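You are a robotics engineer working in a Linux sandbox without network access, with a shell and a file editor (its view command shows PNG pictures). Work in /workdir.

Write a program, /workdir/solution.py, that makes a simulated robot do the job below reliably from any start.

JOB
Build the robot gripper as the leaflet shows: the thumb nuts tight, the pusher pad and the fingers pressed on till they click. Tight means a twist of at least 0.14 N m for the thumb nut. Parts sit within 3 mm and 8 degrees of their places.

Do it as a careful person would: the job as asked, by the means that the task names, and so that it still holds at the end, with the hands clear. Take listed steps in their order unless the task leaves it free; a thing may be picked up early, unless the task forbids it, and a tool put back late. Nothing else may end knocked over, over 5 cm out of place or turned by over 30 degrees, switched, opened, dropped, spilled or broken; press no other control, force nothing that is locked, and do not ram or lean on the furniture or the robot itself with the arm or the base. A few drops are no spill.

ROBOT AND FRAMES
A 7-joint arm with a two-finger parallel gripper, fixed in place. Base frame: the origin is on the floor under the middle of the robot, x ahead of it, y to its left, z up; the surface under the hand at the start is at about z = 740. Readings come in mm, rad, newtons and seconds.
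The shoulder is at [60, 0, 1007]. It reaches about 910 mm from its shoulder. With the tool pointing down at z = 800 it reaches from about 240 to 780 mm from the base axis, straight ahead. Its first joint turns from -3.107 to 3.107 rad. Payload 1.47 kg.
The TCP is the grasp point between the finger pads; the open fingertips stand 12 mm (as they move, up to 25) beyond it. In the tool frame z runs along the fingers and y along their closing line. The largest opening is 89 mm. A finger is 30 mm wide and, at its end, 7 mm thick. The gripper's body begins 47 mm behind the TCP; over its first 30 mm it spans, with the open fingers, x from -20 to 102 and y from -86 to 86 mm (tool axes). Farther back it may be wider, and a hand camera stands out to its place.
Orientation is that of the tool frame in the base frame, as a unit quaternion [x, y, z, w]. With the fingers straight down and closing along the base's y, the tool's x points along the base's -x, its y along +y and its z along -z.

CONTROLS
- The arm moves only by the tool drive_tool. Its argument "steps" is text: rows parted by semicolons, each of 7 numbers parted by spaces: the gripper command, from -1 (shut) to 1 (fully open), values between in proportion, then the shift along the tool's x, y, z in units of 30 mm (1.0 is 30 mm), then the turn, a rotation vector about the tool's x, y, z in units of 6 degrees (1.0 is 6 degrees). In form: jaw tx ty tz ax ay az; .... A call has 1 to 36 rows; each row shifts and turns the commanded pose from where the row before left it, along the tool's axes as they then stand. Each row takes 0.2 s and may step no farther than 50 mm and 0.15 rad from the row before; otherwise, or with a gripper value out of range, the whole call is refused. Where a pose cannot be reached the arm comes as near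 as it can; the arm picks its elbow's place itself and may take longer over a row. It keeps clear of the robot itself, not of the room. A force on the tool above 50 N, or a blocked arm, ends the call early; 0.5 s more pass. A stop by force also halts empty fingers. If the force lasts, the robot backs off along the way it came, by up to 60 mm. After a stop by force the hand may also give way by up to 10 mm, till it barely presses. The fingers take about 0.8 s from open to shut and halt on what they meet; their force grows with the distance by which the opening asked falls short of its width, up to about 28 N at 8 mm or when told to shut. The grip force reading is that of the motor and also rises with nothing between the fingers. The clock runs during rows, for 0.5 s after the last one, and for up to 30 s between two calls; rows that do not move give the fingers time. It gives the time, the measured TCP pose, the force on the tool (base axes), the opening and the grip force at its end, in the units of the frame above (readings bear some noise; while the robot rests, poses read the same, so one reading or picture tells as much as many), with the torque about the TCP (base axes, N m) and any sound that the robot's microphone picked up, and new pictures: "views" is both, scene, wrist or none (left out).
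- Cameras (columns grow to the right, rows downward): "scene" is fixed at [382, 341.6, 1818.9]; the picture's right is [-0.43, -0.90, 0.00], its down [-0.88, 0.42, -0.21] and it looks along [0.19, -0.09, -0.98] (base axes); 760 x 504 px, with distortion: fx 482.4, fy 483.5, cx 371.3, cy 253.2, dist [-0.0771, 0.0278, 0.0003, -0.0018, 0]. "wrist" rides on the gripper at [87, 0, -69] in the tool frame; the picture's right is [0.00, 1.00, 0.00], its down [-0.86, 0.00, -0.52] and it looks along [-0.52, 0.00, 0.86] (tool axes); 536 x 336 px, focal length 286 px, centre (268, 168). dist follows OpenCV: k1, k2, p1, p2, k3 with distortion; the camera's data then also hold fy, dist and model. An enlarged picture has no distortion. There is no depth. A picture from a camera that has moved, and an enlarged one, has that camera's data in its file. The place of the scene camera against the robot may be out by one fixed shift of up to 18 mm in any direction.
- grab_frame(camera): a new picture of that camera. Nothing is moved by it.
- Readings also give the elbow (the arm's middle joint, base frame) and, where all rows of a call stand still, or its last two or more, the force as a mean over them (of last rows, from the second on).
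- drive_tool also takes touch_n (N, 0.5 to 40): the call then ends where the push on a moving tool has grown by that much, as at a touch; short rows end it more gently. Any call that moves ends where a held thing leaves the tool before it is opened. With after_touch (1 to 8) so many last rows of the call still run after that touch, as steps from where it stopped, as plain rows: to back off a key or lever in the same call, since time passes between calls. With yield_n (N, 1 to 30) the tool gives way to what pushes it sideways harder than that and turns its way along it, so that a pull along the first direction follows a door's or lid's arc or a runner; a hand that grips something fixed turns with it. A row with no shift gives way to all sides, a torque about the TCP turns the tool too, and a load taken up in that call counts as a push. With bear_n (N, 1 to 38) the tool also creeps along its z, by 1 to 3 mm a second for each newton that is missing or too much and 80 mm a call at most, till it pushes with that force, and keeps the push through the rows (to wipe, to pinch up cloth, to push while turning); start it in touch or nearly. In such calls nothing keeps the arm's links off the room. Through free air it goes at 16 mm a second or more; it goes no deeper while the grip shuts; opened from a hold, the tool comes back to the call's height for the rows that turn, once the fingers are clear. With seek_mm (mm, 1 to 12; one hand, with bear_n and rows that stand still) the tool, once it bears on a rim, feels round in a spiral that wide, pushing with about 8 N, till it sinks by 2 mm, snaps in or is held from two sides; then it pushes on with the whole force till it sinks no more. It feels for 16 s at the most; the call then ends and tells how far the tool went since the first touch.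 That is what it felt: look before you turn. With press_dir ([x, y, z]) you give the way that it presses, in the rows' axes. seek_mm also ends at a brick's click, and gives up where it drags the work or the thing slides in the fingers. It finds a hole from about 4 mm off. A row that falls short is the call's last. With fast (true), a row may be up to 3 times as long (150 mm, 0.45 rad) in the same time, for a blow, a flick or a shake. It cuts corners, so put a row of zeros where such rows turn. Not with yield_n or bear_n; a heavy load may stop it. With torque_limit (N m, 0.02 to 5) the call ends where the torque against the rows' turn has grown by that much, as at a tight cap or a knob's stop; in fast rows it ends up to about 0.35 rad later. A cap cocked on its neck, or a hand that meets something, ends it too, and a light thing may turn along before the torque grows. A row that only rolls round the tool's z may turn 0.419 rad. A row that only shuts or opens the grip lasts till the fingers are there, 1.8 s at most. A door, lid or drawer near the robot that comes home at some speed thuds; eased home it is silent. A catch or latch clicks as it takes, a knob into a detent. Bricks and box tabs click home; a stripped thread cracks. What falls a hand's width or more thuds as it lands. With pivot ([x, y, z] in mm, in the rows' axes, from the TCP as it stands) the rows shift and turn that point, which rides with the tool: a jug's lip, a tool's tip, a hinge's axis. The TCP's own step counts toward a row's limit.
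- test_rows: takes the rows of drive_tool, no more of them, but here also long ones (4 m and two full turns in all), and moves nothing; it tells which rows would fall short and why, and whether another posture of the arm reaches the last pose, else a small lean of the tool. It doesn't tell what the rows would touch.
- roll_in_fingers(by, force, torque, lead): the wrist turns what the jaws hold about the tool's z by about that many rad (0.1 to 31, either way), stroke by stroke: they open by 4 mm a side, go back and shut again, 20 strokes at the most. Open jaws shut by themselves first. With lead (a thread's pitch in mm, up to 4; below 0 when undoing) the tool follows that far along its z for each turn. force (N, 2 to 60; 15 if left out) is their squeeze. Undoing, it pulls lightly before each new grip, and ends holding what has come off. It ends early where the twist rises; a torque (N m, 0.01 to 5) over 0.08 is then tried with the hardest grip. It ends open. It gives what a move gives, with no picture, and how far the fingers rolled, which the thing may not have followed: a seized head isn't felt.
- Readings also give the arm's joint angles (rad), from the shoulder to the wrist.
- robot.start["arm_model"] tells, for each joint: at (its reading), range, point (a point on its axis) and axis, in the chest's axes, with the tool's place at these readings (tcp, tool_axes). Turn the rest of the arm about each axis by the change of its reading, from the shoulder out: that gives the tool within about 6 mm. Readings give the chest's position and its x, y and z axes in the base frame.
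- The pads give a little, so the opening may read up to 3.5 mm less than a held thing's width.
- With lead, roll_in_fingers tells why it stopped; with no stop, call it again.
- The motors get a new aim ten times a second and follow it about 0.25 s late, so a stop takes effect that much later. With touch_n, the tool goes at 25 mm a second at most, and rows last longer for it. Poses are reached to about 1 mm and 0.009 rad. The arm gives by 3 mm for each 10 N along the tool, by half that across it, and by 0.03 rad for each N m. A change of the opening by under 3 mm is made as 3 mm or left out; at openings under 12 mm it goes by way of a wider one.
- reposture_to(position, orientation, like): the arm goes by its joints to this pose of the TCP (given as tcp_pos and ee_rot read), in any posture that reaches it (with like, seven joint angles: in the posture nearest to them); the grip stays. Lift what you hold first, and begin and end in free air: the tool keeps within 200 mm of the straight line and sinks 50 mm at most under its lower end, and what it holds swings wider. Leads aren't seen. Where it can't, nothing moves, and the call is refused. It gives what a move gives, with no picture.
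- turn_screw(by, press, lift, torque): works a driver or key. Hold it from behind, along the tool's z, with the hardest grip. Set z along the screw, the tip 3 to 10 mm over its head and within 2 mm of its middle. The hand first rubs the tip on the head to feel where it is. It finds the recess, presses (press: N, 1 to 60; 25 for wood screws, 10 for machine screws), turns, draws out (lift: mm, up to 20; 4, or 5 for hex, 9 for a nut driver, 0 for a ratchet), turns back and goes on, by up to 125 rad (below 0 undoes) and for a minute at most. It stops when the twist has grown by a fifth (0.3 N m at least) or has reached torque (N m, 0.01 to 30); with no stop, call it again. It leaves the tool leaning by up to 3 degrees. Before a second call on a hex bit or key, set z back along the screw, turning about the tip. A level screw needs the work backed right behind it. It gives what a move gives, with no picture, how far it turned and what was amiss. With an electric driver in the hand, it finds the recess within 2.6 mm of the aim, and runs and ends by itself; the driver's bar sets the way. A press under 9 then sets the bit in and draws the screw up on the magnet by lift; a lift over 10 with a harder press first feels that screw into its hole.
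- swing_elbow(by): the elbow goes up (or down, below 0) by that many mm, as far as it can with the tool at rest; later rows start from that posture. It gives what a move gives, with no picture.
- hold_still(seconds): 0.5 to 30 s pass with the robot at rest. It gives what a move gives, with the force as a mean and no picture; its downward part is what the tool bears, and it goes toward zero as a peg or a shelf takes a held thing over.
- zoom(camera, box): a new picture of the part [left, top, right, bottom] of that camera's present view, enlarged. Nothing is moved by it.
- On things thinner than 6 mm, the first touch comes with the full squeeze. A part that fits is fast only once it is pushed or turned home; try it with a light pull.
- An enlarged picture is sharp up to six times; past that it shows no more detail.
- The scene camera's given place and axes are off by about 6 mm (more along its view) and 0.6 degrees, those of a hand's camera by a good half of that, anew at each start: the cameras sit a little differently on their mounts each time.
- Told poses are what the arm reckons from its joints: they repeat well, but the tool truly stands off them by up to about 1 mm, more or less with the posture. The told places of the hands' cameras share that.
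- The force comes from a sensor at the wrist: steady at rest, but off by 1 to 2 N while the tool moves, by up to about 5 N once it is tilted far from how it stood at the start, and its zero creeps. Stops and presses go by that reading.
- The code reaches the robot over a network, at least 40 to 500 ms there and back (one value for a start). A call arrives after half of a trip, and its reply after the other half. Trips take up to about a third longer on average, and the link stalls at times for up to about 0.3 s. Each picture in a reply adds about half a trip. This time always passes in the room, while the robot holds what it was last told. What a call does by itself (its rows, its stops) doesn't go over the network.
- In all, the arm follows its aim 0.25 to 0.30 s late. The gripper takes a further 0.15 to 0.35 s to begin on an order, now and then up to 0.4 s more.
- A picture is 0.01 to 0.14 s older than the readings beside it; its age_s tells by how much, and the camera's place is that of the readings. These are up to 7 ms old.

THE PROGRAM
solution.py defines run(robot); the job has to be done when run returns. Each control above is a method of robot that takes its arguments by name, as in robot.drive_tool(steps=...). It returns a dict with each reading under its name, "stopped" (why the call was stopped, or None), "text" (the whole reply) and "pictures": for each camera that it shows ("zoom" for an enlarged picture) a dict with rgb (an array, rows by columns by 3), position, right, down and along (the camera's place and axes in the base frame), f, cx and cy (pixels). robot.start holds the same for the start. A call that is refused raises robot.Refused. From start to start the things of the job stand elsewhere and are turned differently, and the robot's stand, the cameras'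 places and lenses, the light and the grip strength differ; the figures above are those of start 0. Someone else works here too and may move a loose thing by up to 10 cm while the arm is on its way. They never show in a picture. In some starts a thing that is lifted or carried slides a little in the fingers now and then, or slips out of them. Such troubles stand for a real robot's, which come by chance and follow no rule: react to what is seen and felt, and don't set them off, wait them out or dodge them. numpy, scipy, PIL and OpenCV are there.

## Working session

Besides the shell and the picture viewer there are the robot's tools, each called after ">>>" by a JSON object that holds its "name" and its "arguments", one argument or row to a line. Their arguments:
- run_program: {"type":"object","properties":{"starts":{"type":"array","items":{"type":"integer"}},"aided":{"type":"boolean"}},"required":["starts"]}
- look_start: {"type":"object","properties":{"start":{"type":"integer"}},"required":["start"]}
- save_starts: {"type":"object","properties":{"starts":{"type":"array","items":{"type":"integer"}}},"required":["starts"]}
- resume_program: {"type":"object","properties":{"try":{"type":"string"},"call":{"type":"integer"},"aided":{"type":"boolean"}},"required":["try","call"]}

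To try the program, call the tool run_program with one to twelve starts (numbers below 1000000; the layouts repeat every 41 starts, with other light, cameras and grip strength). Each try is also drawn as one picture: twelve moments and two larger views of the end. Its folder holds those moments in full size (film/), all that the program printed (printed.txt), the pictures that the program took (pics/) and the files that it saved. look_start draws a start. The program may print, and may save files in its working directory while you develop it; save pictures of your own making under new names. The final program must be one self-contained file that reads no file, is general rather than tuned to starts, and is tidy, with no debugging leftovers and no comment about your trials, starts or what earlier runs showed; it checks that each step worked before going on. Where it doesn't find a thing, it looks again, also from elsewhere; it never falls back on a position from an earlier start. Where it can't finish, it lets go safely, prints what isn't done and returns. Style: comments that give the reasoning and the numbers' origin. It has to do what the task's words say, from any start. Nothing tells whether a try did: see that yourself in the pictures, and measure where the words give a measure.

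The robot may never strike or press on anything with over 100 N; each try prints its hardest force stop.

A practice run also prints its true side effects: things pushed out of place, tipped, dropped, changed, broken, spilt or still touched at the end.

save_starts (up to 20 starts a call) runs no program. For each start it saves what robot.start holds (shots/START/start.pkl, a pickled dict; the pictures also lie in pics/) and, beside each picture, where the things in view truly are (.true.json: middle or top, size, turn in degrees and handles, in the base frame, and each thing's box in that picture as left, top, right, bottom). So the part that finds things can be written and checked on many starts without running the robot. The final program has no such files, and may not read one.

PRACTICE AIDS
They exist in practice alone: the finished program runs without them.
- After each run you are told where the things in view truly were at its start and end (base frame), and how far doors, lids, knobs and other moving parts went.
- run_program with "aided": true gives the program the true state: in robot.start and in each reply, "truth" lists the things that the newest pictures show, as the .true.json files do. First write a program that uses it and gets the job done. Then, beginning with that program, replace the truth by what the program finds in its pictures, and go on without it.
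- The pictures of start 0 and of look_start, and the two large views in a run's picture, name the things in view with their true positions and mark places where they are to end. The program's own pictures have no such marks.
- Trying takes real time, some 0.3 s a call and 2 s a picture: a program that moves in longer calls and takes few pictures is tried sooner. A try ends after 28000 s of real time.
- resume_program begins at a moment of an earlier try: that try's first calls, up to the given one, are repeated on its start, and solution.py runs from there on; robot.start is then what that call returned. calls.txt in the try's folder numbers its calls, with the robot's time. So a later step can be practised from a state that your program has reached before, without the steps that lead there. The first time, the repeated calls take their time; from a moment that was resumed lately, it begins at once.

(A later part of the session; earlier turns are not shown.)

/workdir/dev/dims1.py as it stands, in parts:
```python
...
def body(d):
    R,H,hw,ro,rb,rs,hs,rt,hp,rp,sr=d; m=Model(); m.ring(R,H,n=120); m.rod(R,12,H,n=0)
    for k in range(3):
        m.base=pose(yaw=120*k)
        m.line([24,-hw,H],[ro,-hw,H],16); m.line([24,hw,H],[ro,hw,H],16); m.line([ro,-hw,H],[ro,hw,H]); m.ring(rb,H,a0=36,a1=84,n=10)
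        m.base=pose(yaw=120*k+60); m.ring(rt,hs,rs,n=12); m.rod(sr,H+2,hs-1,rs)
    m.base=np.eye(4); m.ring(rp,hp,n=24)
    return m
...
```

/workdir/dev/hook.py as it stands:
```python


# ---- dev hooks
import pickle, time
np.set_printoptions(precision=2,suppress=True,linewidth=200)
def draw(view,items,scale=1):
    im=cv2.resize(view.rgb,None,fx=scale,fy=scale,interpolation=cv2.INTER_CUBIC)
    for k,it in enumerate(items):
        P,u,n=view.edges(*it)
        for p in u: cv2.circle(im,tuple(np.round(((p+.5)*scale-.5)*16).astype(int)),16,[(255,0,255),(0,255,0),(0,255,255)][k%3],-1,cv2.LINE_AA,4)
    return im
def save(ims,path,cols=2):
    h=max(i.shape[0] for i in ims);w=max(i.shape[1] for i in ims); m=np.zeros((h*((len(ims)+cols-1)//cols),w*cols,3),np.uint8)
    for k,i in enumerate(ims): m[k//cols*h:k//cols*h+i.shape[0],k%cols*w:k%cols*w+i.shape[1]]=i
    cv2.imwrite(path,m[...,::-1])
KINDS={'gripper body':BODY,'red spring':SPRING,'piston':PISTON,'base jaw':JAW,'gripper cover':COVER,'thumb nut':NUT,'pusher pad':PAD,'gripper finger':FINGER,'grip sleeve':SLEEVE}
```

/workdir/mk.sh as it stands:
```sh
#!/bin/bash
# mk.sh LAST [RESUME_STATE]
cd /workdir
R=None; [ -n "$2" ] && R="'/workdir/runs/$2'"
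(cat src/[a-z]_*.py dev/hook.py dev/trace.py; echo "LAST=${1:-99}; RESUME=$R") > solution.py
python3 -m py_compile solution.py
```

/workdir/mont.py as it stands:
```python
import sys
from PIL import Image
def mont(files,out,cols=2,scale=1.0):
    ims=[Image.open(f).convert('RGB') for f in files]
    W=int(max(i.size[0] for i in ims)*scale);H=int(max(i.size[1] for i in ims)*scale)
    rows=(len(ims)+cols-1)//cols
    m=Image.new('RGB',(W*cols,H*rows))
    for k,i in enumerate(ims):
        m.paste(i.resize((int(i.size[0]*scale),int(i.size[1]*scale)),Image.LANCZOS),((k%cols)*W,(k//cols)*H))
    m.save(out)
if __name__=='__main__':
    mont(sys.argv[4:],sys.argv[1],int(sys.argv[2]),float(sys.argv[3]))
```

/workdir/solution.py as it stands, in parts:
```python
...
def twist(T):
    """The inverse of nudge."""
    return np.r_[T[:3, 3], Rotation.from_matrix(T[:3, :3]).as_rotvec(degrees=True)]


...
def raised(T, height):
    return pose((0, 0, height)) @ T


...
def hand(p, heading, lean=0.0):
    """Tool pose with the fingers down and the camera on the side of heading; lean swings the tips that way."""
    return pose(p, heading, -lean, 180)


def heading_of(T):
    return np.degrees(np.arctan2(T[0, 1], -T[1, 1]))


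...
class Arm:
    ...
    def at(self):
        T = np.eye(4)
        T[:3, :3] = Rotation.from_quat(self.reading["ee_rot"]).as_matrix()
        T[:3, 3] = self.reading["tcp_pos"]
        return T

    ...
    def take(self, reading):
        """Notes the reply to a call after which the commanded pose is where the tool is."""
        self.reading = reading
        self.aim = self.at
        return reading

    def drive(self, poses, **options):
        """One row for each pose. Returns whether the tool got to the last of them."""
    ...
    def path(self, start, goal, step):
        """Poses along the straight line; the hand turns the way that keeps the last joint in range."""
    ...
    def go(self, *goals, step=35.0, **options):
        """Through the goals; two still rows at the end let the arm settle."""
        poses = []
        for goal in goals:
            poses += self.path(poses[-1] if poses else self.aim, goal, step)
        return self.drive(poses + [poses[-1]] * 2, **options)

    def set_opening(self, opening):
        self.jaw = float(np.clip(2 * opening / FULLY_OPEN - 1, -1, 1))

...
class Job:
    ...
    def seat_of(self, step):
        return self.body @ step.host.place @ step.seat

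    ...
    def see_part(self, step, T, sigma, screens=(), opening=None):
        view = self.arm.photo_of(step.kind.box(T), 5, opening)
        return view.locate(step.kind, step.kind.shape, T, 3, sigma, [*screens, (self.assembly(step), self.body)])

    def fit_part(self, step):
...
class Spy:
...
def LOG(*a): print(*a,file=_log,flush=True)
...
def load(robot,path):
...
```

```bash
cd /workdir && cat runs/011_start0/trace.txt | cut -c1-220; python3 mont.py /tmp/m.png 4 0.75 runs/011_start0/v0*.jpg
```

```text
  #1 repos   t=4 p=[ 417.1  130.1 1064.7] F=[-0.2 -0.4  0. ] w=88.7  
  #2 drive 7  t=6 p=[ 336.7  249.6 1065.5] F=[-0.2 -0.4 -0.1] w=88.7  
  #4 drive 9  t=9 p=[ 430.4   38.4 1064.3] F=[-0.1  0.  -0.2] w=88.7  
  #6 drive 9  t=12 p=[ 382.3 -186.1 1065.3] F=[-0.3  0.1 -0.1] w=88.7  
  #8 drive 7  t=15 p=[ 498.7 -274.1 1064.9] F=[-0.6  0.  -0.2] w=88.7  
  #10 drive 9  t=18 p=[ 573.   -62.3 1064.3] F=[-0.3 -0.6 -0.1] w=88.7  
  #12 drive 9  t=21 p=[ 548.4  167.9 1064.2] F=[-0.2  0.  -0.4] w=88.7  
  #14 drive 9  t=24 p=[ 424.9  365.3 1064.7] F=[-0.1 -0.5 -0.3] w=88.7  
  #16 drive 7  t=26 p=[ 548.2  439.2 1064.6] F=[-0.3 -0.3 -0.2] w=88.7  
  #18 drive 10  t=30 p=[ 681.5  214.1 1064.3] F=[-0.2 -0.1 -0.3] w=88.7  
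  #20 drive 10  t=33 p=[ 714.8  -46.  1065.2] F=[-0.3 -0.3  0. ] w=88.7  
  #22 drive 10  t=36 p=[ 645.8 -297.9 1065.5] F=[-0.4 -0.1 -0.1] w=88.7  
  #24 drive 14  t=43 p=[605.7  76.5 897.1] F=[-0.1 -0.6  0. ] w=88.7  
  v001 body sup=0.97 at=[654.04  83.29 736.8 ] yaw=53.7 d=[ 0.64 -0.47 -2.53  0.    0.   -0.05] px/mm=1.8
  #26 drive 7  t=46 p=[658.6  83.8 908.4] F=[-0.4  0.1  0. ] w=88.7  
  v002 body sup=0.94 at=[652.92  83.83 740.05] yaw=53.8 d=[-0.37  0.88  0.86  0.    0.    0.02] px/mm=2.0
  #28 drive 17  t=51 p=[652.6  89.5 910.5] F=[-0.2 -0.4  0. ] w=88.7  
  v003 body sup=0.93 at=[657.01  88.   741.28] yaw=53.5 d=[ 3.75  0.11 -0.02  0.    0.    0.01] px/mm=1.9
  #30 drive 32  t=59 p=[653.9  82.9 910.1] F=[-0.3 -0.2 -0.1] w=88.7  
  v004 body sup=0.92 at=[654.83  87.13 741.13] yaw=53.5 d=[-0.07 -0.02 -0.15  0.    0.   -0.03] px/mm=1.9
cal [-2.41 -0.55 -4.63  0.18 -0.31 -0.01] body [654.82  87.15 741.21] 53.68797111562068
=== step 1 spring at call 31
  #32 drive 24  t=66 p=[731.1 330.  876. ] F=[-0.1 -0.2 -0.2] w=44.3  
  v005 spring sup=0.78 at=[753.7  341.13 760.38] yaw=-0.0 d=[-0.22 -0.59 -0.75  0.    0.    0.  ] px/mm=6.1
  #34 drive 3  t=68 p=[730.2 330.4 876.3] F=[-0.1 -0.1 -0.2] w=44.3  
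  #35 drive 10 {'touch_n': 6} t=72 p=[751.3 339.8 810.5] F=[-0.1 -0.2 -0.3] w=44.3  
  #36 drive 1  t=74 p=[752.4 339.6 810.6] F=[-0.1 -0.4 -0.4] w=19.2  
  #37 drive 4  t=76 p=[751.8 340.8 840.1] F=[-0.2 -0.3 -0.4] w=19.2  
  #38 drive 13  t=80 p=[654.1  85.3 897.4] F=[-0.1 -0.1 -0.6] w=19.2  
  v006 spring sup=0.70 at=[654.3   86.64 846.93] yaw=53.4 d=[-0.31 -0.78 -0.   -0.02  0.43 -0.  ] px/mm=7.2
  v007 body sup=0.96 at=[654.72  86.98 741.25] yaw=53.7 d=[-0.19 -0.02  0.03  0.    0.    0.03] px/mm=2.0
  #41 drive 5  t=83 p=[653.5  85.6 859.6] F=[-0.3 -0.3 -0.5] w=19.2  
  #42 drive 14 {'touch_n': 5} t=86 p=[653.4  85.5 832.7] F=[-0.1 -0.3 -0.4] w=19.2  
  #43 drive 1  t=88 p=[653.3  85.5 832.7] F=[-0.2 -0.3 -0.4] w=32.5  
  #44 drive 5  t=90 p=[653.7  85.3 857.3] F=[ 0.  -0.2 -0.3] w=32.5  
  #45 drive 3  t=91 p=[653.6  85.4 888. ] F=[ 0.1 -0.1 -0.3] w=59.5  
  v008 spring sup=0.66 at=[654.89  87.27 770.65] yaw=53.7 d=[  0.34   0.03 -11.59   0.     0.     0.  ] px/mm=7.7
placed spring [  0.34   0.03 -11.59   0.     0.     0.  ] in body [ 0.34  0.03 29.41]
=== step 2 piston at call 46
  #47 drive 12  t=97 p=[672.8 335.3 903.3] F=[ 0.1 -0.1  0.1] w=39.7  
  v009 piston sup=0.71 at=[673.74 336.08 760.82] yaw=-0.0 d=[ 0.18  0.23 -0.38  0.    0.    0.  ] px/mm=3.0
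  #49 drive 3  t=99 p=[673.6 336.2 902.7] F=[ 0.  -0.1 -0.1] w=39.7  
  #50 drive 10 {'touch_n': 6} t=103 p=[674.  335.4 832.8] F=[ 0.  -0.1  0. ] w=39.7  
  #51 drive 1  t=105 p=[673.9 335.6 833. ] F=[-0.1  0.4  0.2] w=16.1  
  #52 drive 4  t=106 p=[673.7 336.6 862.5] F=[ 0.1  0.1 -3. ] w=16.1  
  #53 drive 13  t=110 p=[654.7  86.5 919.7] F=[ 0.2  0.2 -2.8] w=16.1  
  v010 piston sup=0.64 at=[655.18  86.86 848.08] yaw=53.5 d=[ 0.28 -0.38  0.54  0.02  0.01 -0.  ] px/mm=3.1
  v011 body sup=0.94 at=[654.86  87.21 741.21] yaw=53.7 d=[ 0.27  0.02 -0.04  0.    0.   -0.03] px/mm=2.2
  #56 drive 5  t=113 p=[654.4  86.8 881. ] F=[-0.1  0.  -2.8] w=16.1  
  #57 drive 23 {'touch_n': 5} t=118 p=[655.1  86.6 838.7] F=[ 0.3  0.3 -1.9] w=16.1 stopped in row 23: the force on the tool changed by as much as was asked; the commanded pose now lies on the row's line, as far along as
  #58 drive 1  t=120 p=[655.2  86.6 838.9] F=[ 0.3 -0.1  0. ] w=28.5  
  #59 drive 5  t=122 p=[654.6  86.5 863.5] F=[0.  0.1 0.1] w=28.5  
  #60 drive 3  t=123 p=[654.7  87.1 894. ] F=[-0.1  0.2  0. ] w=60.5  
  v012 piston sup=0.76 at=[654.61  86.54 766.66] yaw=53.7 d=[-0.69 -0.2  -0.55  0.    0.   -0.  ] px/mm=3.4
placed piston [-0.69 -0.2  -0.55  0.    0.   -0.  ] in body [-0.69 -0.2  25.45]
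=== step 3 jaw at call 61
  #62 drive 23  t=148 p=[562.1 418.5 874.8] F=[ 0.  -0.1 -0.1] w=38.4  
  v013 jaw sup=0.62 at=[562.89 423.77 761.79] yaw=-86.1 d=[ 0.28  0.34  0.49  0.    0.   -0.05] px/mm=3.7
  v014 jaw sup=0.51 at=[563.54 414.   761.62] yaw=93.8 d=[-0.07 -0.32  0.32  0.    0.   -0.16] px/mm=3.8
  #64 drive 3  t=150 p=[563.2 419.5 874.8] F=[-0.1  0.1  0.3] w=38.4  
  #65 drive 11 {'touch_n': 6} t=154 p=[563.6 419.1 804.5] F=[ 0.3  0.  -0.2] w=38.4  
  #66 drive 1  t=156 p=[563.6 419.1 804.7] F=[ 0.2 -0.1 -0.1] w=13.9  
  #67 drive 5  t=158 p=[562.9 418.3 834.3] F=[ 0.  -0.1 -1.6] w=13.9  
  #68 drive 25  t=164 p=[679.8 119.8 906. ] F=[ 0.   0.  -1.6] w=13.9  
  v015 jaw sup=0.87 at=[676.04 115.47 862.58] yaw=53.5 d=[-0.64  0.58 -0.68 -0.13  0.3  -0.17] px/mm=4.3
  v016 body sup=0.90 at=[654.78  87.01 741.4 ] yaw=53.7 d=[-0.21 -0.05  0.2   0.    0.    0.03] px/mm=2.5
  #71 drive 6  t=167 p=[679.3 120.  852.8] F=[ 0.   0.1 -1.7] w=13.9  
  #72 drive 12 {'touch_n': 5} t=170 p=[679.4 119.9 832.7] F=[-0.1 -0.2  0.2] w=13.9 stopped in row 12: the force on the tool changed by as much as was asked; the commanded pose now lies on the row's line, as far along as
  #73 drive 1  t=172 p=[679.4 119.9 832.7] F=[ 0.1 -0.1  0. ] w=25.7  
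  #74 drive 5  t=173 p=[678.9 120.1 857.7] F=[-0.1 -0.1 -0.2] w=25.7  
  #75 drive 3  t=175 p=[679.2 119.3 888.1] F=[-0.1  0.  -0.4] w=59.5  
  v017 jaw sup=0.77 at=[676.36 116.31 789.44] yaw=53.3 d=[ 0.79 -0.05  0.04  0.    0.   -0.45] px/mm=4.5
placed jaw [ 0.79 -0.05  0.04  0.    0.   -0.45] in body [36.39 -0.05 48.04]
=== step 4 jaw at call 76
```

View /tmp/m.png

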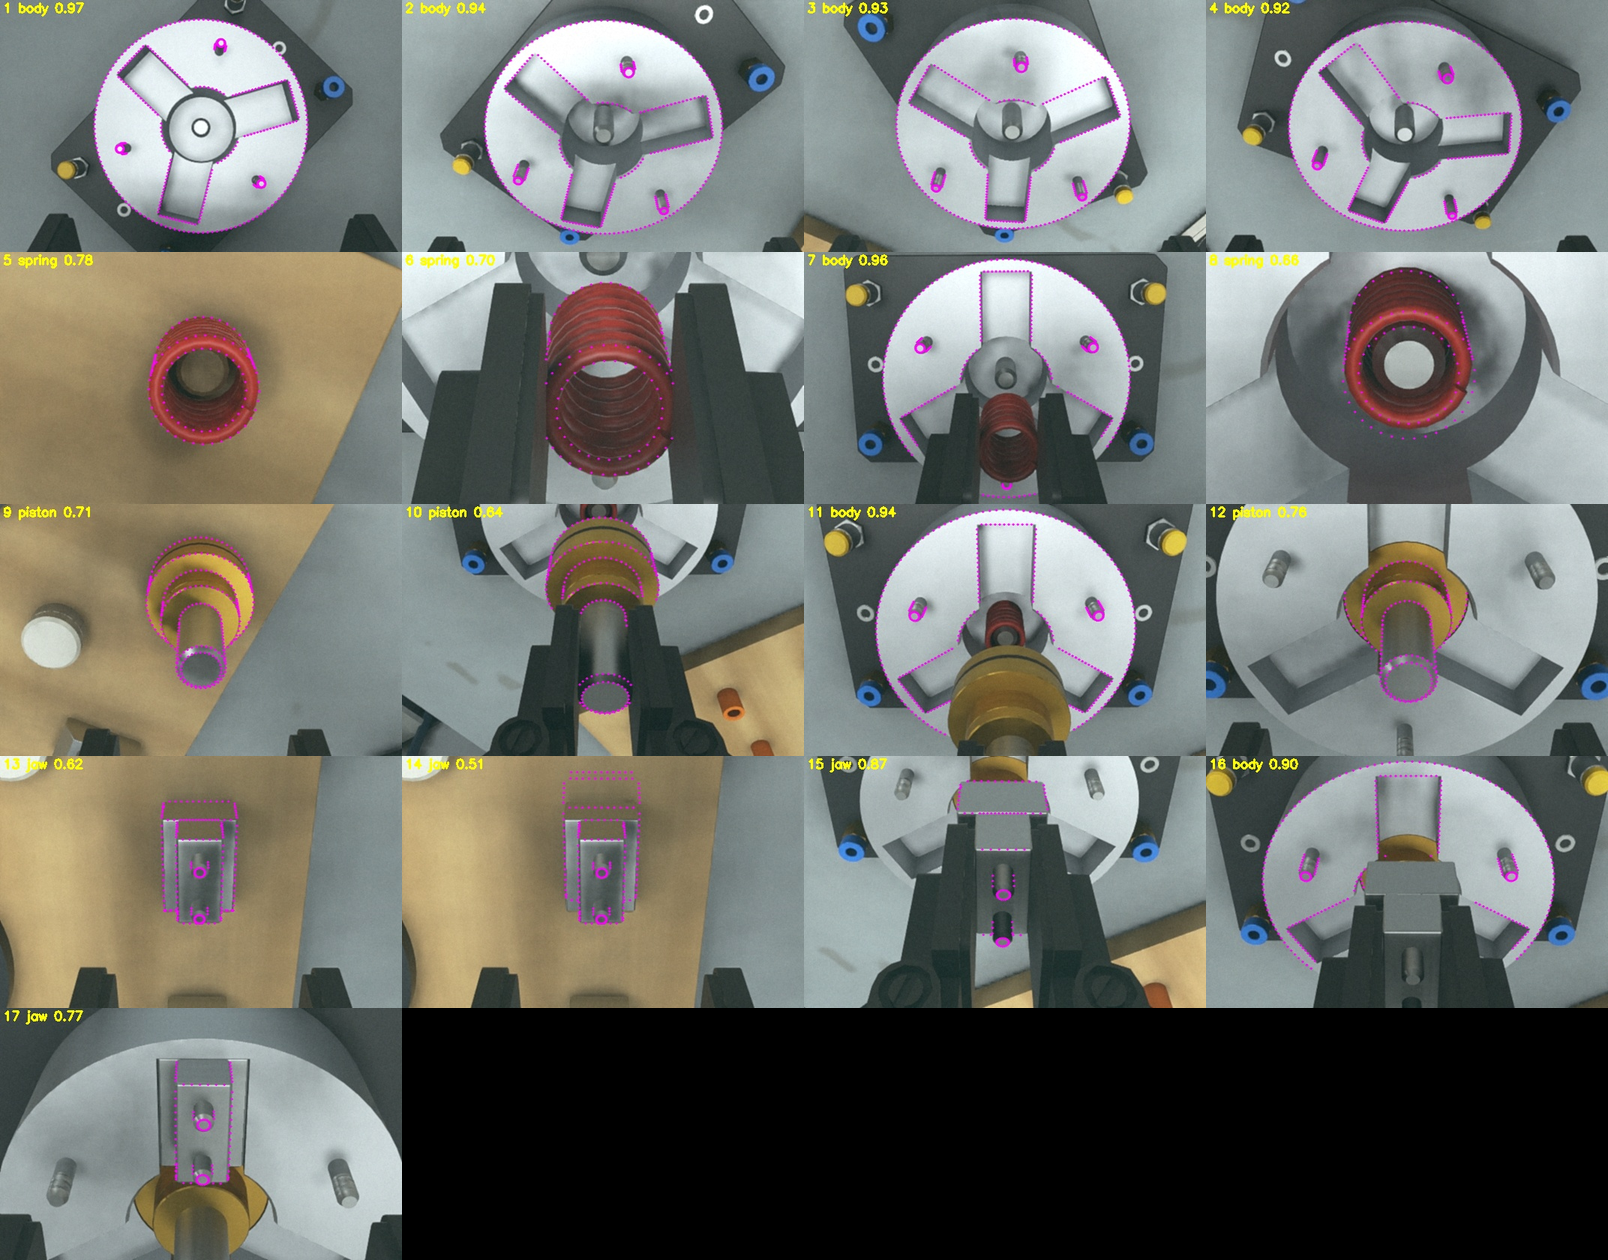

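```bash
cd /workdir && ./mk.sh 7 011_start0/state04.pkl; tail -3 runs/011_start0/calls.txt
```

```text
74 173.4 s drive_tool
75 174.8 s drive_tool
76 175.2 s zoom
```

>>> {"name": "resume_program", "arguments": {
  "try": "011_start0",
  "call": 76
}}

```text
start 0: the program ran to its end; ended at 316 s after 60 calls; force stops 0; side effects: none; picture: runs/012_start0/film.png
truly, at the start (base frame, mm): gripper body middle [655.0, 87.0, 780.0], turned -36.0 degrees; red spring middle [754.0, 341.0, 777.0], turned -86.0 degrees; piston middle [674.0, 336.0, 796.0], turned -86.0 degrees; base jaw middle [558.0, 509.0, 779.0], turned -86.0 degrees; grip sleeve middle [635.0, -133.0, 770.0], turned -95.0 degrees; base jaw middle [563.0, 424.0, 779.0], turned -86.0 degrees; grip sleeve middle [628.0, -218.0, 770.0], turned -95.0 degrees; base jaw middle [569.0, 339.0, 779.0], turned -86.0 degrees; grip sleeve middle [621.0, -303.0, 770.0], turned -95.0 degrees; gripper cover middle [695.0, 478.0, 770.0], turned -86.0 degrees; gripper finger middle [555.0, -127.0, 778.0], turned -95.0 degrees; thumb nut middle [715.0, -140.0, 767.0], turned -95.0 degrees; gripper finger middle [548.0, -211.0, 778.0], turned -95.0 degrees; thumb nut middle [707.0, -225.0, 767.0], turned -95.0 degrees; gripper finger middle [541.0, -296.0, 778.0], turned -95.0 degrees; thumb nut middle [700.0, -309.0, 767.0], turned -95.0 degrees
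truly, at the end (base frame, mm): gripper body middle [655.0, 87.0, 780.0], turned -36.0 degrees; piston middle [655.0, 87.0, 802.0], turned -62.0 degrees; base jaw middle [620.0, 91.0, 807.0], turned 174.0 degrees; base jaw middle [677.0, 116.0, 807.0], turned 54.0 degrees; base jaw middle [670.0, 54.0, 807.0], turned -66.0 degrees; grip sleeve middle [621.0, -303.0, 770.0], turned -95.0 degrees; gripper cover middle [656.0, 86.0, 814.0], turned -156.0 degrees; gripper finger middle [555.0, -127.0, 778.0], turned -95.0 degrees; thumb nut middle [629.0, 51.0, 825.0], turned -22.0 degrees; gripper finger middle [548.0, -211.0, 778.0], turned -95.0 degrees; thumb nut middle [707.0, -225.0, 767.0], turned -95.0 degrees; gripper finger middle [541.0, -296.0, 778.0], turned -95.0 degrees; thumb nut middle [700.0, -309.0, 767.0], turned -95.0 degrees; pusher pad middle [624.0, 383.0, 768.0], turned -86.0 degrees; gripper fittings board middle [628.0, -218.0, 750.0], turned -95.0 degrees; robot gripper leaflet middle [946.0, 180.0, 873.0], turned -95.0 degrees
```

```bash
cd /workdir && cat runs/012_start0/trace.txt | cut -c1-170; python3 mont.py /tmp/m.png 4 0.75 runs/012_start0/v0*.jpg
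```

```text
=== step 4 jaw at call 76
  #77 drive 16  t=197 p=[556.3 498.9 872.9] F=[ 0.  -0.1  0. ] w=37.5  
  v001 jaw sup=0.81 at=[557.35 508.72 760.93] yaw=-86.4 d=[ 0.15  0.56 -0.31  0.    0.    1.59] px/mm=3.8
  v002 jaw sup=0.73 at=[558.   498.75 760.94] yaw=93.7 d=[-0.14 -0.86 -0.3   0.    0.    1.71] px/mm=3.7
  #79 drive 3  t=199 p=[558.1 499.1 874.6] F=[-0.1 -0.1 -0.2] w=37.5  
  #80 drive 10 {'touch_n': 6} t=203 p=[557.2 505.  804.4] F=[ 0.2 -0.1 -0.2] w=37.5  
  #81 drive 1  t=204 p=[557.8 505.  804.4] F=[ 0.1 -0.2 -0.2] w=13.9  
  #82 drive 5  t=206 p=[557.6 505.5 834.9] F=[ 0.2 -0.1 -2.1] w=13.9  
  #83 drive 20  t=211 p=[616.2  91.1 906.8] F=[-0.2 -0.2 -1.8] w=13.9  
  v003 jaw sup=0.87 at=[618.74  90.77 863.14] yaw=173.6 d=[ 0.59  0.14 -0.06  0.34 -0.4  -0.1 ] px/mm=4.3
  v004 body sup=0.68 at=[654.6   87.16 741.32] yaw=53.8 d=[ 0.02  0.23 -0.09  0.    0.    0.04] px/mm=1.9
  #86 drive 6  t=214 p=[615.6  90.9 852.6] F=[-0.1  0.2 -1.8] w=13.9  
  #87 drive 12 {'touch_n': 5} t=217 p=[616.3  91.1 832.6] F=[-0.7 -0.3  2.7] w=13.9  
  #88 drive 1  t=220 p=[616.3  91.1 832.6] F=[-0.1 -0.2 -0.1] w=25.7  
  #89 drive 5  t=222 p=[615.5  91.4 855.3] F=[ 0.   0.  -0.1] w=25.7  
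  #90 drive 3  t=223 p=[615.3  91.2 887.1] F=[-0.2 -0.4 -0.3] w=59.5  
  v005 jaw sup=0.64 at=[619.92  90.99 789.84] yaw=173.6 d=[-0.7  -0.03  0.52  0.    0.   -0.19] px/mm=4.5
placed jaw [-0.7  -0.03  0.52  0.    0.   -0.19] in body [-17.42  30.24  48.52]
=== step 5 jaw at call 91
  #92 drive 19  t=229 p=[568.6 334.4 873.7] F=[ 0.1 -0.1 -0.1] w=37.5  
  v006 jaw sup=0.87 at=[568.58 338.98 760.55] yaw=-86.4 d=[ 0.29  0.59 -0.65  0.    0.   -0.35] px/mm=3.8
  v007 jaw sup=0.71 at=[569.2  329.15 760.82] yaw=93.6 d=[-0.14 -0.53 -0.37  0.    0.   -0.33] px/mm=3.7
  #94 drive 3  t=231 p=[568.6 334.4 873.7] F=[ 0.  -0.2 -0.1] w=37.5  
  #95 drive 11 {'touch_n': 6} t=235 p=[569.3 333.1 803.3] F=[-0.1 -0.1  0.2] w=37.5  
  #96 drive 1  t=236 p=[569.4 333.2 803.5] F=[-0.1  0.   0. ] w=13.9  
  #97 drive 5  t=238 p=[569.  333.7 833.6] F=[ 0.1 -0.2 -1.7] w=13.9  
  #98 drive 15  t=242 p=[671.7  49.5 906.7] F=[ 0.  -0.2 -1.8] w=13.9  
  v008 jaw sup=0.73 at=[669.39  54.9  863.77] yaw=-66.7 d=[ 0.52  0.49  0.21  0.14 -0.24 -0.4 ] px/mm=4.3
  v009 body sup=0.64 at=[655.07  87.18 741.42] yaw=53.7 d=[ 0.29 -0.36  0.11  0.    0.   -0.01] px/mm=1.9
  #101 drive 6  t=245 p=[672.3  49.8 851.6] F=[ 0.  -0.1 -1.5] w=13.9  
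  #102 drive 12 {'touch_n': 5} t=247 p=[672.   49.6 844.7] F=[-0.1 -0.4 -1.8] w=13.9 stopped in row 6: the force on the tool changed by as much as was asked; the commande
  #103 drive 1  t=249 p=[672.2  49.5 846.1] F=[-0.1 -0.1  0.1] w=25.7  
  #104 drive 5  t=250 p=[671.9  50.2 870.7] F=[ 0.1 -0.2 -0.2] w=25.7  
  #105 drive 3  t=252 p=[672.   49.2 887.4] F=[ 0.2 -0.1  0.1] w=59.5  
  v010 jaw sup=0.62 at=[669.32  53.94 788.83] yaw=-66.7 d=[ 0.57 -0.33 -0.59  0.    0.   -0.43] px/mm=4.5
placed jaw [ 0.57 -0.33 -0.59  0.    0.   -0.43] in body [-18.37 -31.15  47.41]
=== step 6 cover at call 106
  #107 drive 18  t=260 p=[666.8 458.5 861.7] F=[-0.2 -0.4 -0.3] w=59.5  
  v011 cover sup=0.81 at=[694.66 477.7  761.04] yaw=3.7 d=[ 0.32  0.35 -0.    0.    0.    0.02] px/mm=2.1
  #109 drive 3  t=262 p=[666.9 459.4 861.7] F=[-0.1 -0.5 -0.4] w=59.5  
  #110 drive 10 {'touch_n': 6} t=266 p=[691.5 475.5 798.3] F=[-0.2 -0.5 -0.2] w=59.5  
  #111 drive 1  t=268 p=[691.2 475.8 798.5] F=[ 0.8 -0.7 -0.1] w=36.0  
  #112 drive 5  t=270 p=[691.3 475.4 828.4] F=[-0.1 -0.5 -2.6] w=36.0  
  #113 drive 16  t=274 p=[580.1 142.6 901.4] F=[-0.1 -0.3 -2.4] w=36.0  
  v012 cover sup=0.83 at=[583.03 140.38 863.47] yaw=54.1 d=[ 0.59  0.07 -0.41 -0.1   0.04  0.14] px/mm=2.3
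  v013 body sup=0.64 at=[654.73  87.2  741.01] yaw=53.6 d=[-0.19  0.29 -0.41  0.    0.   -0.16] px/mm=1.9
  #116 drive 7  t=277 p=[651.1  89.  881.1] F=[-0.3 -0.2 -2.3] w=36.0  
  #117 drive 21 {'touch_n': 5} t=283 p=[652.   88.8 842.6] F=[-0.5  0.  -1.8] w=36.0 stopped in row 21: the force on the tool changed by as much as was asked; the command
  #118 drive 1  t=284 p=[652.3  88.6 842.9] F=[-0.5 -1.   0.6] w=38.4  
  #119 drive 5  t=286 p=[651.5  88.8 867.5] F=[ 0.   0.  -0.2] w=38.4  
  #120 drive 3  t=287 p=[651.8  88.9 898.3] F=[ 0.1 -0.3 -0.1] w=59.5  
  v014 cover sup=0.72 at=[655.33  86.46 804.77] yaw=53.6 d=[-0.24 -0.93 -0.25  0.    0.   -0.  ] px/mm=2.3
placed cover [-0.24 -0.93 -0.25  0.    0.   -0.  ] in body [-0.24 -0.93 63.75]
=== step 7 thumb nut at call 121
  #122 drive 11  t=292 p=[ 713.5 -139.3  858.6] F=[ 0.1  0.  -0.2] w=43.7  
  v015 thumb nut sup=0.86 at=[ 714.24 -139.48  761.07] yaw=-0.0 d=[ 0.24  0.46 -0.06  0.    0.    0.  ] px/mm=6.8
  #124 drive 3  t=294 p=[ 714.2 -139.8  859.6] F=[ 0.   0.  -0.2] w=43.7  
  #125 drive 10 {'touch_n': 6} t=298 p=[ 714.1 -139.6  790.2] F=[ 0.1 -0.1 -0.1] w=43.7  
  #126 drive 1  t=300 p=[ 714.1 -139.6  790.4] F=[0. 0. 0.] w=19.5  
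  #127 drive 4  t=301 p=[ 714.4 -139.7  819.8] F=[ 0.2 -0.1 -0.1] w=19.5  
  #128 drive 15  t=305 p=[628.3  51.4 892.3] F=[ 0.1 -0.2 -0.2] w=19.5  
  v016 thumb nut sup=0.87 at=[628.3   51.66 863.23] yaw=53.2 d=[ 0.31 -0.18 -0.07 -0.85 -1.08  0.  ] px/mm=9.8
  v017 body sup=0.65 at=[654.82  86.98 741.14] yaw=53.7 d=[-0.12 -0.21  0.13  0.    0.    0.1 ] px/mm=1.8
  #131 drive 5  t=308 p=[629.1  50.8 855.4] F=[ 0.  -0.4  0.2] w=19.5  
  #132 drive 8 {'touch_n': 5} t=310 p=[628.9  50.8 848.3] F=[0.  0.2 0.3] w=19.2 stopped in row 7: the force on the tool changed by as much as was asked; the commanded po
  #133 drive 1  t=312 p=[629.   50.7 848.3] F=[ 0.3 -0.2  0.1] w=31.3  
  #134 drive 5  t=314 p=[629.2  50.5 872.6] F=[-0.1 -0.1  0. ] w=31.3  
  #135 drive 3  t=315 p=[628.4  51.1 898.3] F=[-0.2 -0.2 -0.3] w=60.5  
  v018 thumb nut sup=0.81 at=[627.95  50.25 818.1 ] yaw=53.7 d=[-0.51 -0.1   4.96  0.    0.    0.  ] px/mm=9.4
placed thumb nut [-0.51 -0.1   4.96  0.    0.    0.  ] in body [-45.51  -0.1   76.96]
=== step 8 thumb nut at call 136
```

View /tmp/m.png

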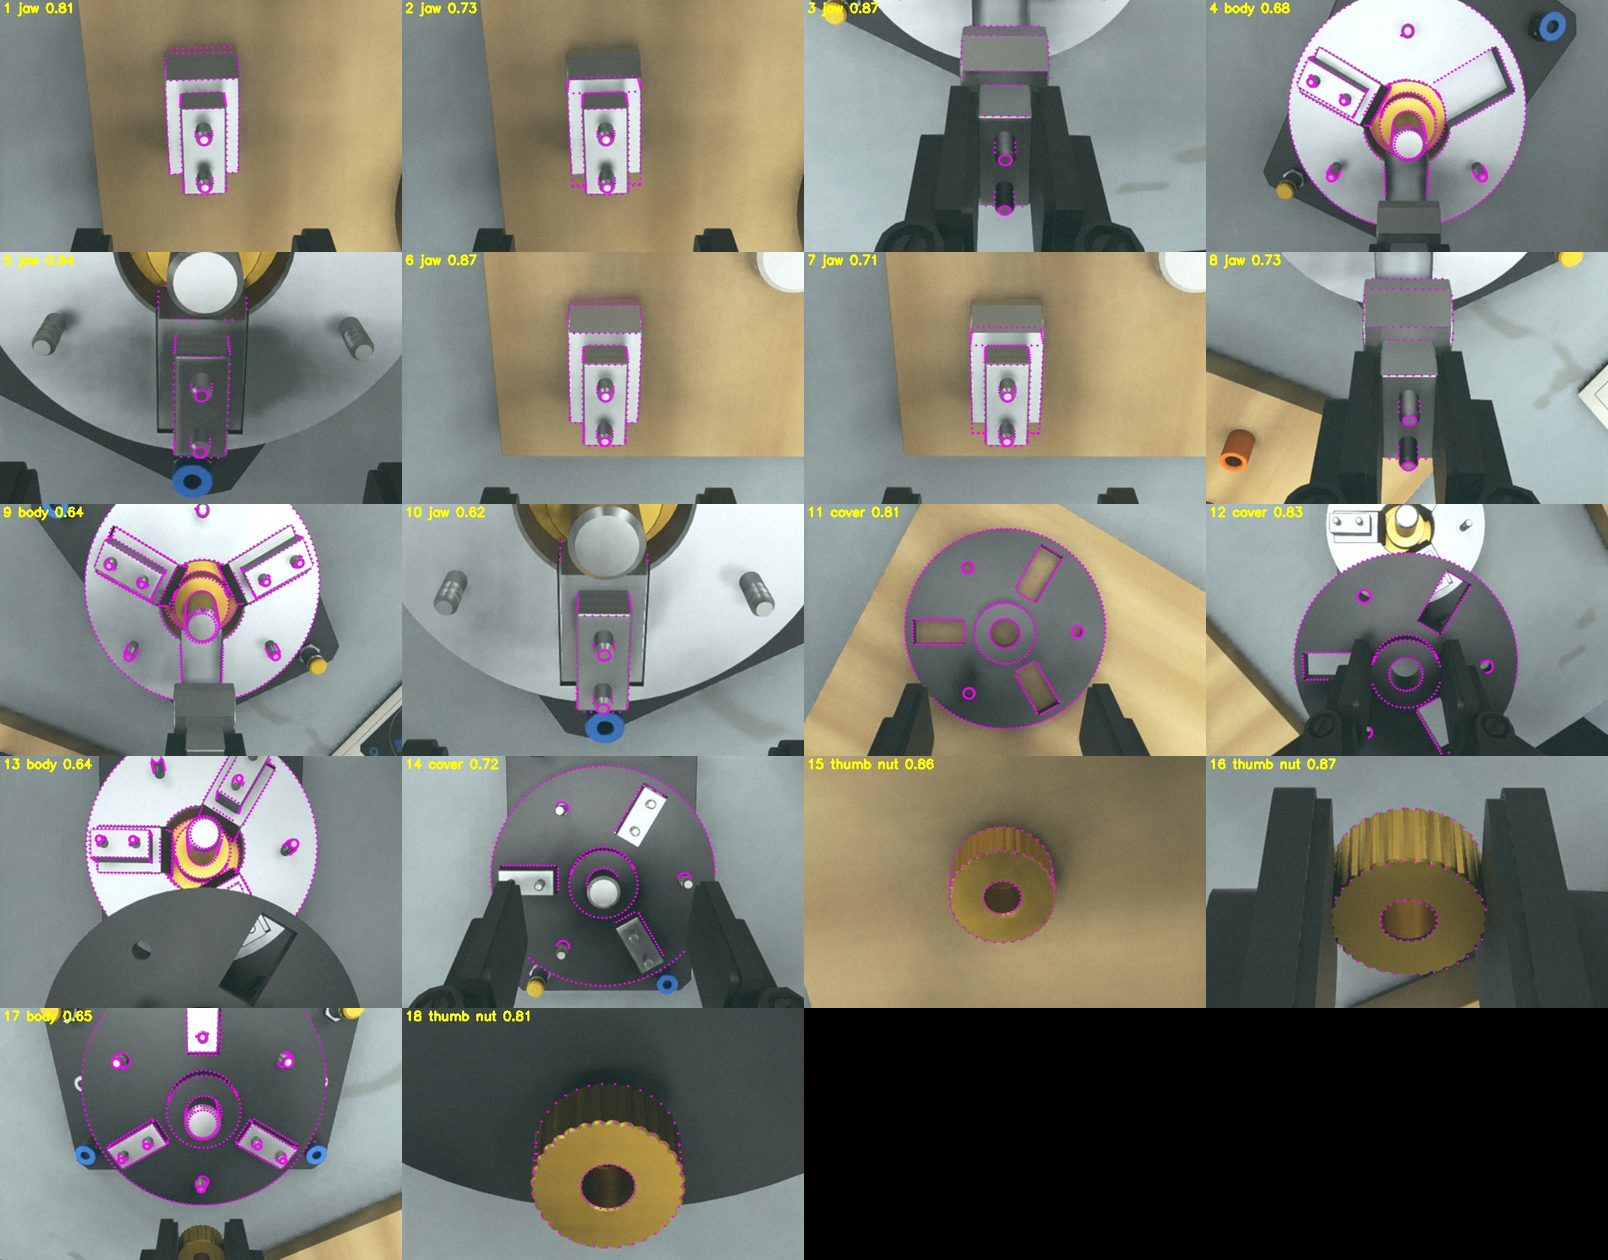

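```bash
cd /workdir && cat > /tmp/x.py <<'E'
def run(robot):
    robot=SPY[0]=Spy(robot)
    job,first=load(robot,RESUME); a=job.arm; s=job.steps[7]
    N=job.body@s.place
    G=hand(job.seat_of(s)[:3,3]*[1,1,0]+[0,0,N[2,3]+5+24.9],heading_of(a.aim))
    a.set_opening(32); a.go(raised(G,25)); a.go(G,step=5,touch_n=5)
    for i in range(3):
        r=a.take(robot.roll_in_fingers(by=31,force=15,torque=0.2,lead=1.0))
        print(r['text'])
        if r['stopped']: break
    a.jaw=2*a.opening/89-1
    a.go(raised(a.aim,55))
    seen=job.see_part(s,job.seat_of(s),(1.5,1.5,2,0,0,2))
E
./mk.sh 7 012_start0/state08.pkl; cat /tmp/x.py >> solution.py; tail -2 runs/012_start0/calls.txt
```

```text
135 315.1 s drive_tool
136 315.4 s zoom
```

>>> {"name": "resume_program", "arguments": {
  "try": "012_start0",
  "call": 136
}}

```text
start 0: the program ran to its end; ended at 470 s after 7 calls; force stops 0; side effects: none; picture: runs/013_start0/film.png
truly, at the start (base frame, mm): gripper body middle [655.0, 87.0, 780.0], turned -36.0 degrees; red spring middle [754.0, 341.0, 777.0], turned -86.0 degrees; piston middle [674.0, 336.0, 796.0], turned -86.0 degrees; base jaw middle [558.0, 509.0, 779.0], turned -86.0 degrees; grip sleeve middle [635.0, -133.0, 770.0], turned -95.0 degrees; base jaw middle [563.0, 424.0, 779.0], turned -86.0 degrees; grip sleeve middle [628.0, -218.0, 770.0], turned -95.0 degrees; base jaw middle [569.0, 339.0, 779.0], turned -86.0 degrees; grip sleeve middle [621.0, -303.0, 770.0], turned -95.0 degrees; gripper cover middle [695.0, 478.0, 770.0], turned -86.0 degrees; gripper finger middle [555.0, -127.0, 778.0], turned -95.0 degrees; thumb nut middle [715.0, -140.0, 767.0], turned -95.0 degrees; gripper finger middle [548.0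, -211.0, 778.0], turned -95.0 degrees; thumb nut middle [707.0, -225.0, 767.0], turned -95.0 degrees; gripper finger middle [541.0, -296.0, 778.0], turned -95.0 degrees; thumb nut middle [700.0, -309.0, 767.0], turned -95.0 degrees
truly, at the end (base frame, mm): gripper body middle [655.0, 87.0, 780.0], turned -36.0 degrees; piston middle [655.0, 87.0, 802.0], turned -62.0 degrees; base jaw middle [620.0, 91.0, 807.0], turned 173.0 degrees; base jaw middle [676.0, 116.0, 807.0], turned 54.0 degrees; base jaw middle [669.0, 54.0, 807.0], turned -66.0 degrees; grip sleeve middle [621.0, -303.0, 770.0], turned -95.0 degrees; gripper cover middle [655.0, 87.0, 814.0], turned -157.0 degrees; gripper finger middle [555.0, -127.0, 778.0], turned -95.0 degrees; thumb nut middle [628.0, 50.0, 819.0], turned -51.0 degrees; thumb nut middle [707.0, -225.0, 767.0], turned -95.0 degrees; gripper finger middle [541.0, -296.0, 778.0], turned -95.0 degrees; thumb nut middle [700.0, -309.0, 767.0], turned -95.0 degrees; pusher pad middle [624.0, 383.0, 768.0], turned -86.0 degrees; gripper fittings board middle [628.0, -218.0, 750.0], turned -95.0 degrees; robot gripper leaflet middle [946.0, 180.0, 873.0], turned -95.0 degrees; gripper parts board middle [653.0, 430.0, 755.0], turned -86.0 degrees
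clock: 383.0
tcp_pos: [628.6, 50.6, 845.0]
ee_rot: [0.059, 0.998, 0.002, 0.005]
ft_force: [-0.1, 0.2, 0.1]
mean force: [-0.04, 0.03, 0.05]
ft_torque: [-0.03, -0.01, 0.02]
gripper_width: 29.4
finger_force: 0.0
joint angles: [0.675, 0.571, -0.689, 1.775, 0.442, 0.944, 3.063]
elbow: [230.9, 93.9, 1231.9]
chest position: [0.2, 0.1, 1007.1]
chest axes: [[1.0, 0.0, 0.0], [0.0, 1.0, 0.0], [0.0, 0.0, 1.0]]
fingers rolled: 19.897
strokes: 7
clock: 443.2
tcp_pos: [628.8, 51.3, 842.9]
ee_rot: [0.062, 0.998, 0.0, 0.002]
ft_force: [-0.2, 0.1, 0.3]
mean force: [-0.46, -0.56, 0.22]
ft_torque: [0.0, -0.02, 0.02]
gripper_width: 28.8
finger_force: 0.2
joint angles: [0.691, 0.588, -0.709, 1.765, 0.456, 0.956, 3.061]
elbow: [233.1, 98.1, 1229.1]
chest position: [0.2, 0.1, 1007.1]
chest axes: [[1.0, 0.0, 0.0], [0.0, 1.0, 0.0], [0.0, 0.0, 1.0]]
fingers rolled: 15.708
strokes: 6
clock: 467.7
tcp_pos: [628.3, 50.6, 842.3]
ee_rot: [-0.514, 0.858, -0.003, 0.0]
ft_force: [-0.1, -0.1, 0.1]
mean force: [-0.01, -0.15, 0.14]
ft_torque: [0.02, -0.01, 0.01]
gripper_width: 28.8
finger_force: 0.0
joint angles: [0.48, 0.513, -0.45, 1.777, 0.267, 0.911, 1.977]
elbow: [234.9, 65.1, 1239.0]
chest position: [0.2, 0.1, 1007.1]
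chest axes: [[1.0, 0.0, 0.0], [0.0, 1.0, 0.0], [0.0, 0.0, 1.0]]
fingers rolled: 2.566
strokes: 3
stopped: the twist at the wrist rose to the torque asked for
```

```bash
cd /workdir && cat runs/013_start0/trace.txt | cut -c1-700; cat runs/013_start0/calls.txt | tail -8
```

```text
  #137 drive 3  t=317 p=[628.5  50.5 872.5] F=[ 0.1  0.  -0.1] w=32.5  
  #138 drive 7 {'touch_n': 5} t=319 p=[628.2  50.8 848. ] F=[-0.1 -0.1  0.2] w=32.5  
  #139 roll_  {'by': 31, 'force': 15, 'torque': 0.2, 'lead': 1.0} t=383 p=[628.6  50.6 845. ] F=[-0.1  0.2  0.1] w=29.4  
     TEXT clock: 383.0 | tcp_pos: [628.6, 50.6, 845.0] | ee_rot: [0.059, 0.998, 0.002, 0.005] | ft_force: [-0.1, 0.2, 0.1] | mean force: [-0.04, 0.03, 0.05] | ft_torque: [-0.03, -0.01, 0.02] | gripper_width: 29.4 | finger_force: 0.0 | joint angles: [0.675, 0.571, -0.689, 1.775, 0.442, 0.944, 3.063] | elbow: [230.9, 93.9, 1231.9] | chest position: [0.2, 0.1, 1007.1] | chest axes: [[1.0, 0.0, 0.0], [0.0, 1.0, 0.0], [0.0, 0.0, 1.0]] | fingers rolled: 19.897 | strokes: 7
  #140 roll_  {'by': 31, 'force': 15, 'torque': 0.2, 'lead': 1.0} t=443 p=[628.8  51.3 842.9] F=[-0.2  0.1  0.3] w=28.8  
     TEXT clock: 443.2 | tcp_pos: [628.8, 51.3, 842.9] | ee_rot: [0.062, 0.998, 0.0, 0.002] | ft_force: [-0.2, 0.1, 0.3] | mean force: [-0.46, -0.56, 0.22] | ft_torque: [0.0, -0.02, 0.02] | gripper_width: 28.8 | finger_force: 0.2 | joint angles: [0.691, 0.588, -0.709, 1.765, 0.456, 0.956, 3.061] | elbow: [233.1, 98.1, 1229.1] | chest position: [0.2, 0.1, 1007.1] | chest axes: [[1.0, 0.0, 0.0], [0.0, 1.0, 0.0], [0.0, 0.0, 1.0]] | fingers rolled: 15.708 | strokes: 6
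  #141 roll_  {'by': 31, 'force': 15, 'torque': 0.2, 'lead': 1.0} t=468 p=[628.3  50.6 842.3] F=[-0.1 -0.1  0.1] w=28.8 the twist at the wrist rose to the torque asked for 
     TEXT clock: 467.7 | tcp_pos: [628.3, 50.6, 842.3] | ee_rot: [-0.514, 0.858, -0.003, 0.0] | ft_force: [-0.1, -0.1, 0.1] | mean force: [-0.01, -0.15, 0.14] | ft_torque: [0.02, -0.01, 0.01] | gripper_width: 28.8 | finger_force: 0.0 | joint angles: [0.48, 0.513, -0.45, 1.777, 0.267, 0.911, 1.977] | elbow: [234.9, 65.1, 1239.0] | chest position: [0.2, 0.1, 1007.1] | chest axes: [[1.0, 0.0, 0.0], [0.0, 1.0, 0.0], [0.0, 0.0, 1.0]] | fingers rolled: 2.566 | strokes: 3 | stopped: the twist at the wrist rose to the torque asked for
  #142 drive 4  t=469 p=[627.8  50.7 897.2] F=[-0.2  0.  -0.1] w=28.8  
  v001 thumb nut sup=0.91 at=[628.12  51.01 812.13] yaw=53.7 d=[ 0.21  0.21 -1.01  0.    0.    0.  ] px/mm=9.4
136 315.4 s zoom
137 317.0 s drive_tool
138 319.3 s drive_tool
139 383.0 s roll_in_fingers
140 443.2 s roll_in_fingers
141 467.7 s roll_in_fingers
142 469.4 s drive_tool
143 469.7 s zoom
```

```bash
cd /workdir && cat > /tmp/x.py <<'E'
def insert(self,step,goal):
    arm=self.arm
    arm.drive(arm.path(arm.aim, raised(goal, -3), 2), touch_n=5)
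    LOG('   height',arm.at[2,3]-goal[2,3])
    for n in (12,20,30):
        arm.drive(arm.path(arm.aim, raised(arm.aim, -12), 1), touch_n=n)
        LOG('   height',arm.at[2,3]-goal[2,3], arm.reading['text'].replace('\n',' | ')[-420:], [k for k in arm.reading if 'sound' in k])
Job.insert=insert
def run(robot):
    robot=SPY[0]=Spy(robot)
    job,first=load(robot,RESUME); a=job.arm
    for i in (10,11,14):
        s=job.steps[i]; LOG('===',s.kind.name)
        job.fit_part(s)
        LOG('placed',s.kind.name,twist(inv(s.host.place@s.seat)@s.place),'in body',s.place[:3,3])
E
./mk.sh 7 012_start0/state08.pkl; cat /tmp/x.py >> solution.py
```

```text
(no output)
```

>>> {"name": "resume_program", "arguments": {
  "try": "012_start0",
  "call": 136
}}

```text
start 0: the program ran to its end; ended at 512 s after 95 calls; force stops 0; side effects: none; picture: runs/014_start0/film.png
truly, at the start (base frame, mm): gripper body middle [655.0, 87.0, 780.0], turned -36.0 degrees; red spring middle [754.0, 341.0, 777.0], turned -86.0 degrees; piston middle [674.0, 336.0, 796.0], turned -86.0 degrees; base jaw middle [558.0, 509.0, 779.0], turned -86.0 degrees; grip sleeve middle [635.0, -133.0, 770.0], turned -95.0 degrees; base jaw middle [563.0, 424.0, 779.0], turned -86.0 degrees; grip sleeve middle [628.0, -218.0, 770.0], turned -95.0 degrees; base jaw middle [569.0, 339.0, 779.0], turned -86.0 degrees; grip sleeve middle [621.0, -303.0, 770.0], turned -95.0 degrees; gripper cover middle [695.0, 478.0, 770.0], turned -86.0 degrees; gripper finger middle [555.0, -127.0, 778.0], turned -95.0 degrees; thumb nut middle [715.0, -140.0, 767.0], turned -95.0 degrees; gripper finger middle [548.0, -211.0, 778.0], turned -95.0 degrees; thumb nut middle [707.0, -225.0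, 767.0], turned -95.0 degrees; gripper finger middle [541.0, -296.0, 778.0], turned -95.0 degrees; thumb nut middle [700.0, -309.0, 767.0], turned -95.0 degrees
truly, at the end (base frame, mm): gripper body middle [655.0, 87.0, 780.0], turned -36.0 degrees; base jaw middle [620.0, 90.0, 807.0], turned 174.0 degrees; grip sleeve middle [635.0, -133.0, 770.0], turned -95.0 degrees; base jaw middle [677.0, 116.0, 807.0], turned 54.0 degrees; grip sleeve middle [676.0, 114.0, 844.0], turned -14.0 degrees; base jaw middle [670.0, 54.0, 807.0], turned -66.0 degrees; grip sleeve middle [621.0, -303.0, 770.0], turned -95.0 degrees; gripper cover middle [656.0, 87.0, 814.0], turned -156.0 degrees; gripper finger middle [555.0, -127.0, 778.0], turned -95.0 degrees; thumb nut middle [629.0, 51.0, 825.0], turned -22.0 degrees; gripper finger middle [680.0, 120.0, 837.0], turned 53.0 degrees; thumb nut middle [707.0, -225.0, 767.0], turned -95.0 degrees; gripper finger middle [541.0, -296.0, 778.0], turned -95.0 degrees; thumb nut middle [700.0, -309.0, 767.0], turned -95.0 degrees; pusher pad middle [656.0, 87.0, 837.0], turned -71.0 degrees; robot gripper leaflet middle [946.0, 180.0, 873.0], turned -95.0 degrees
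```

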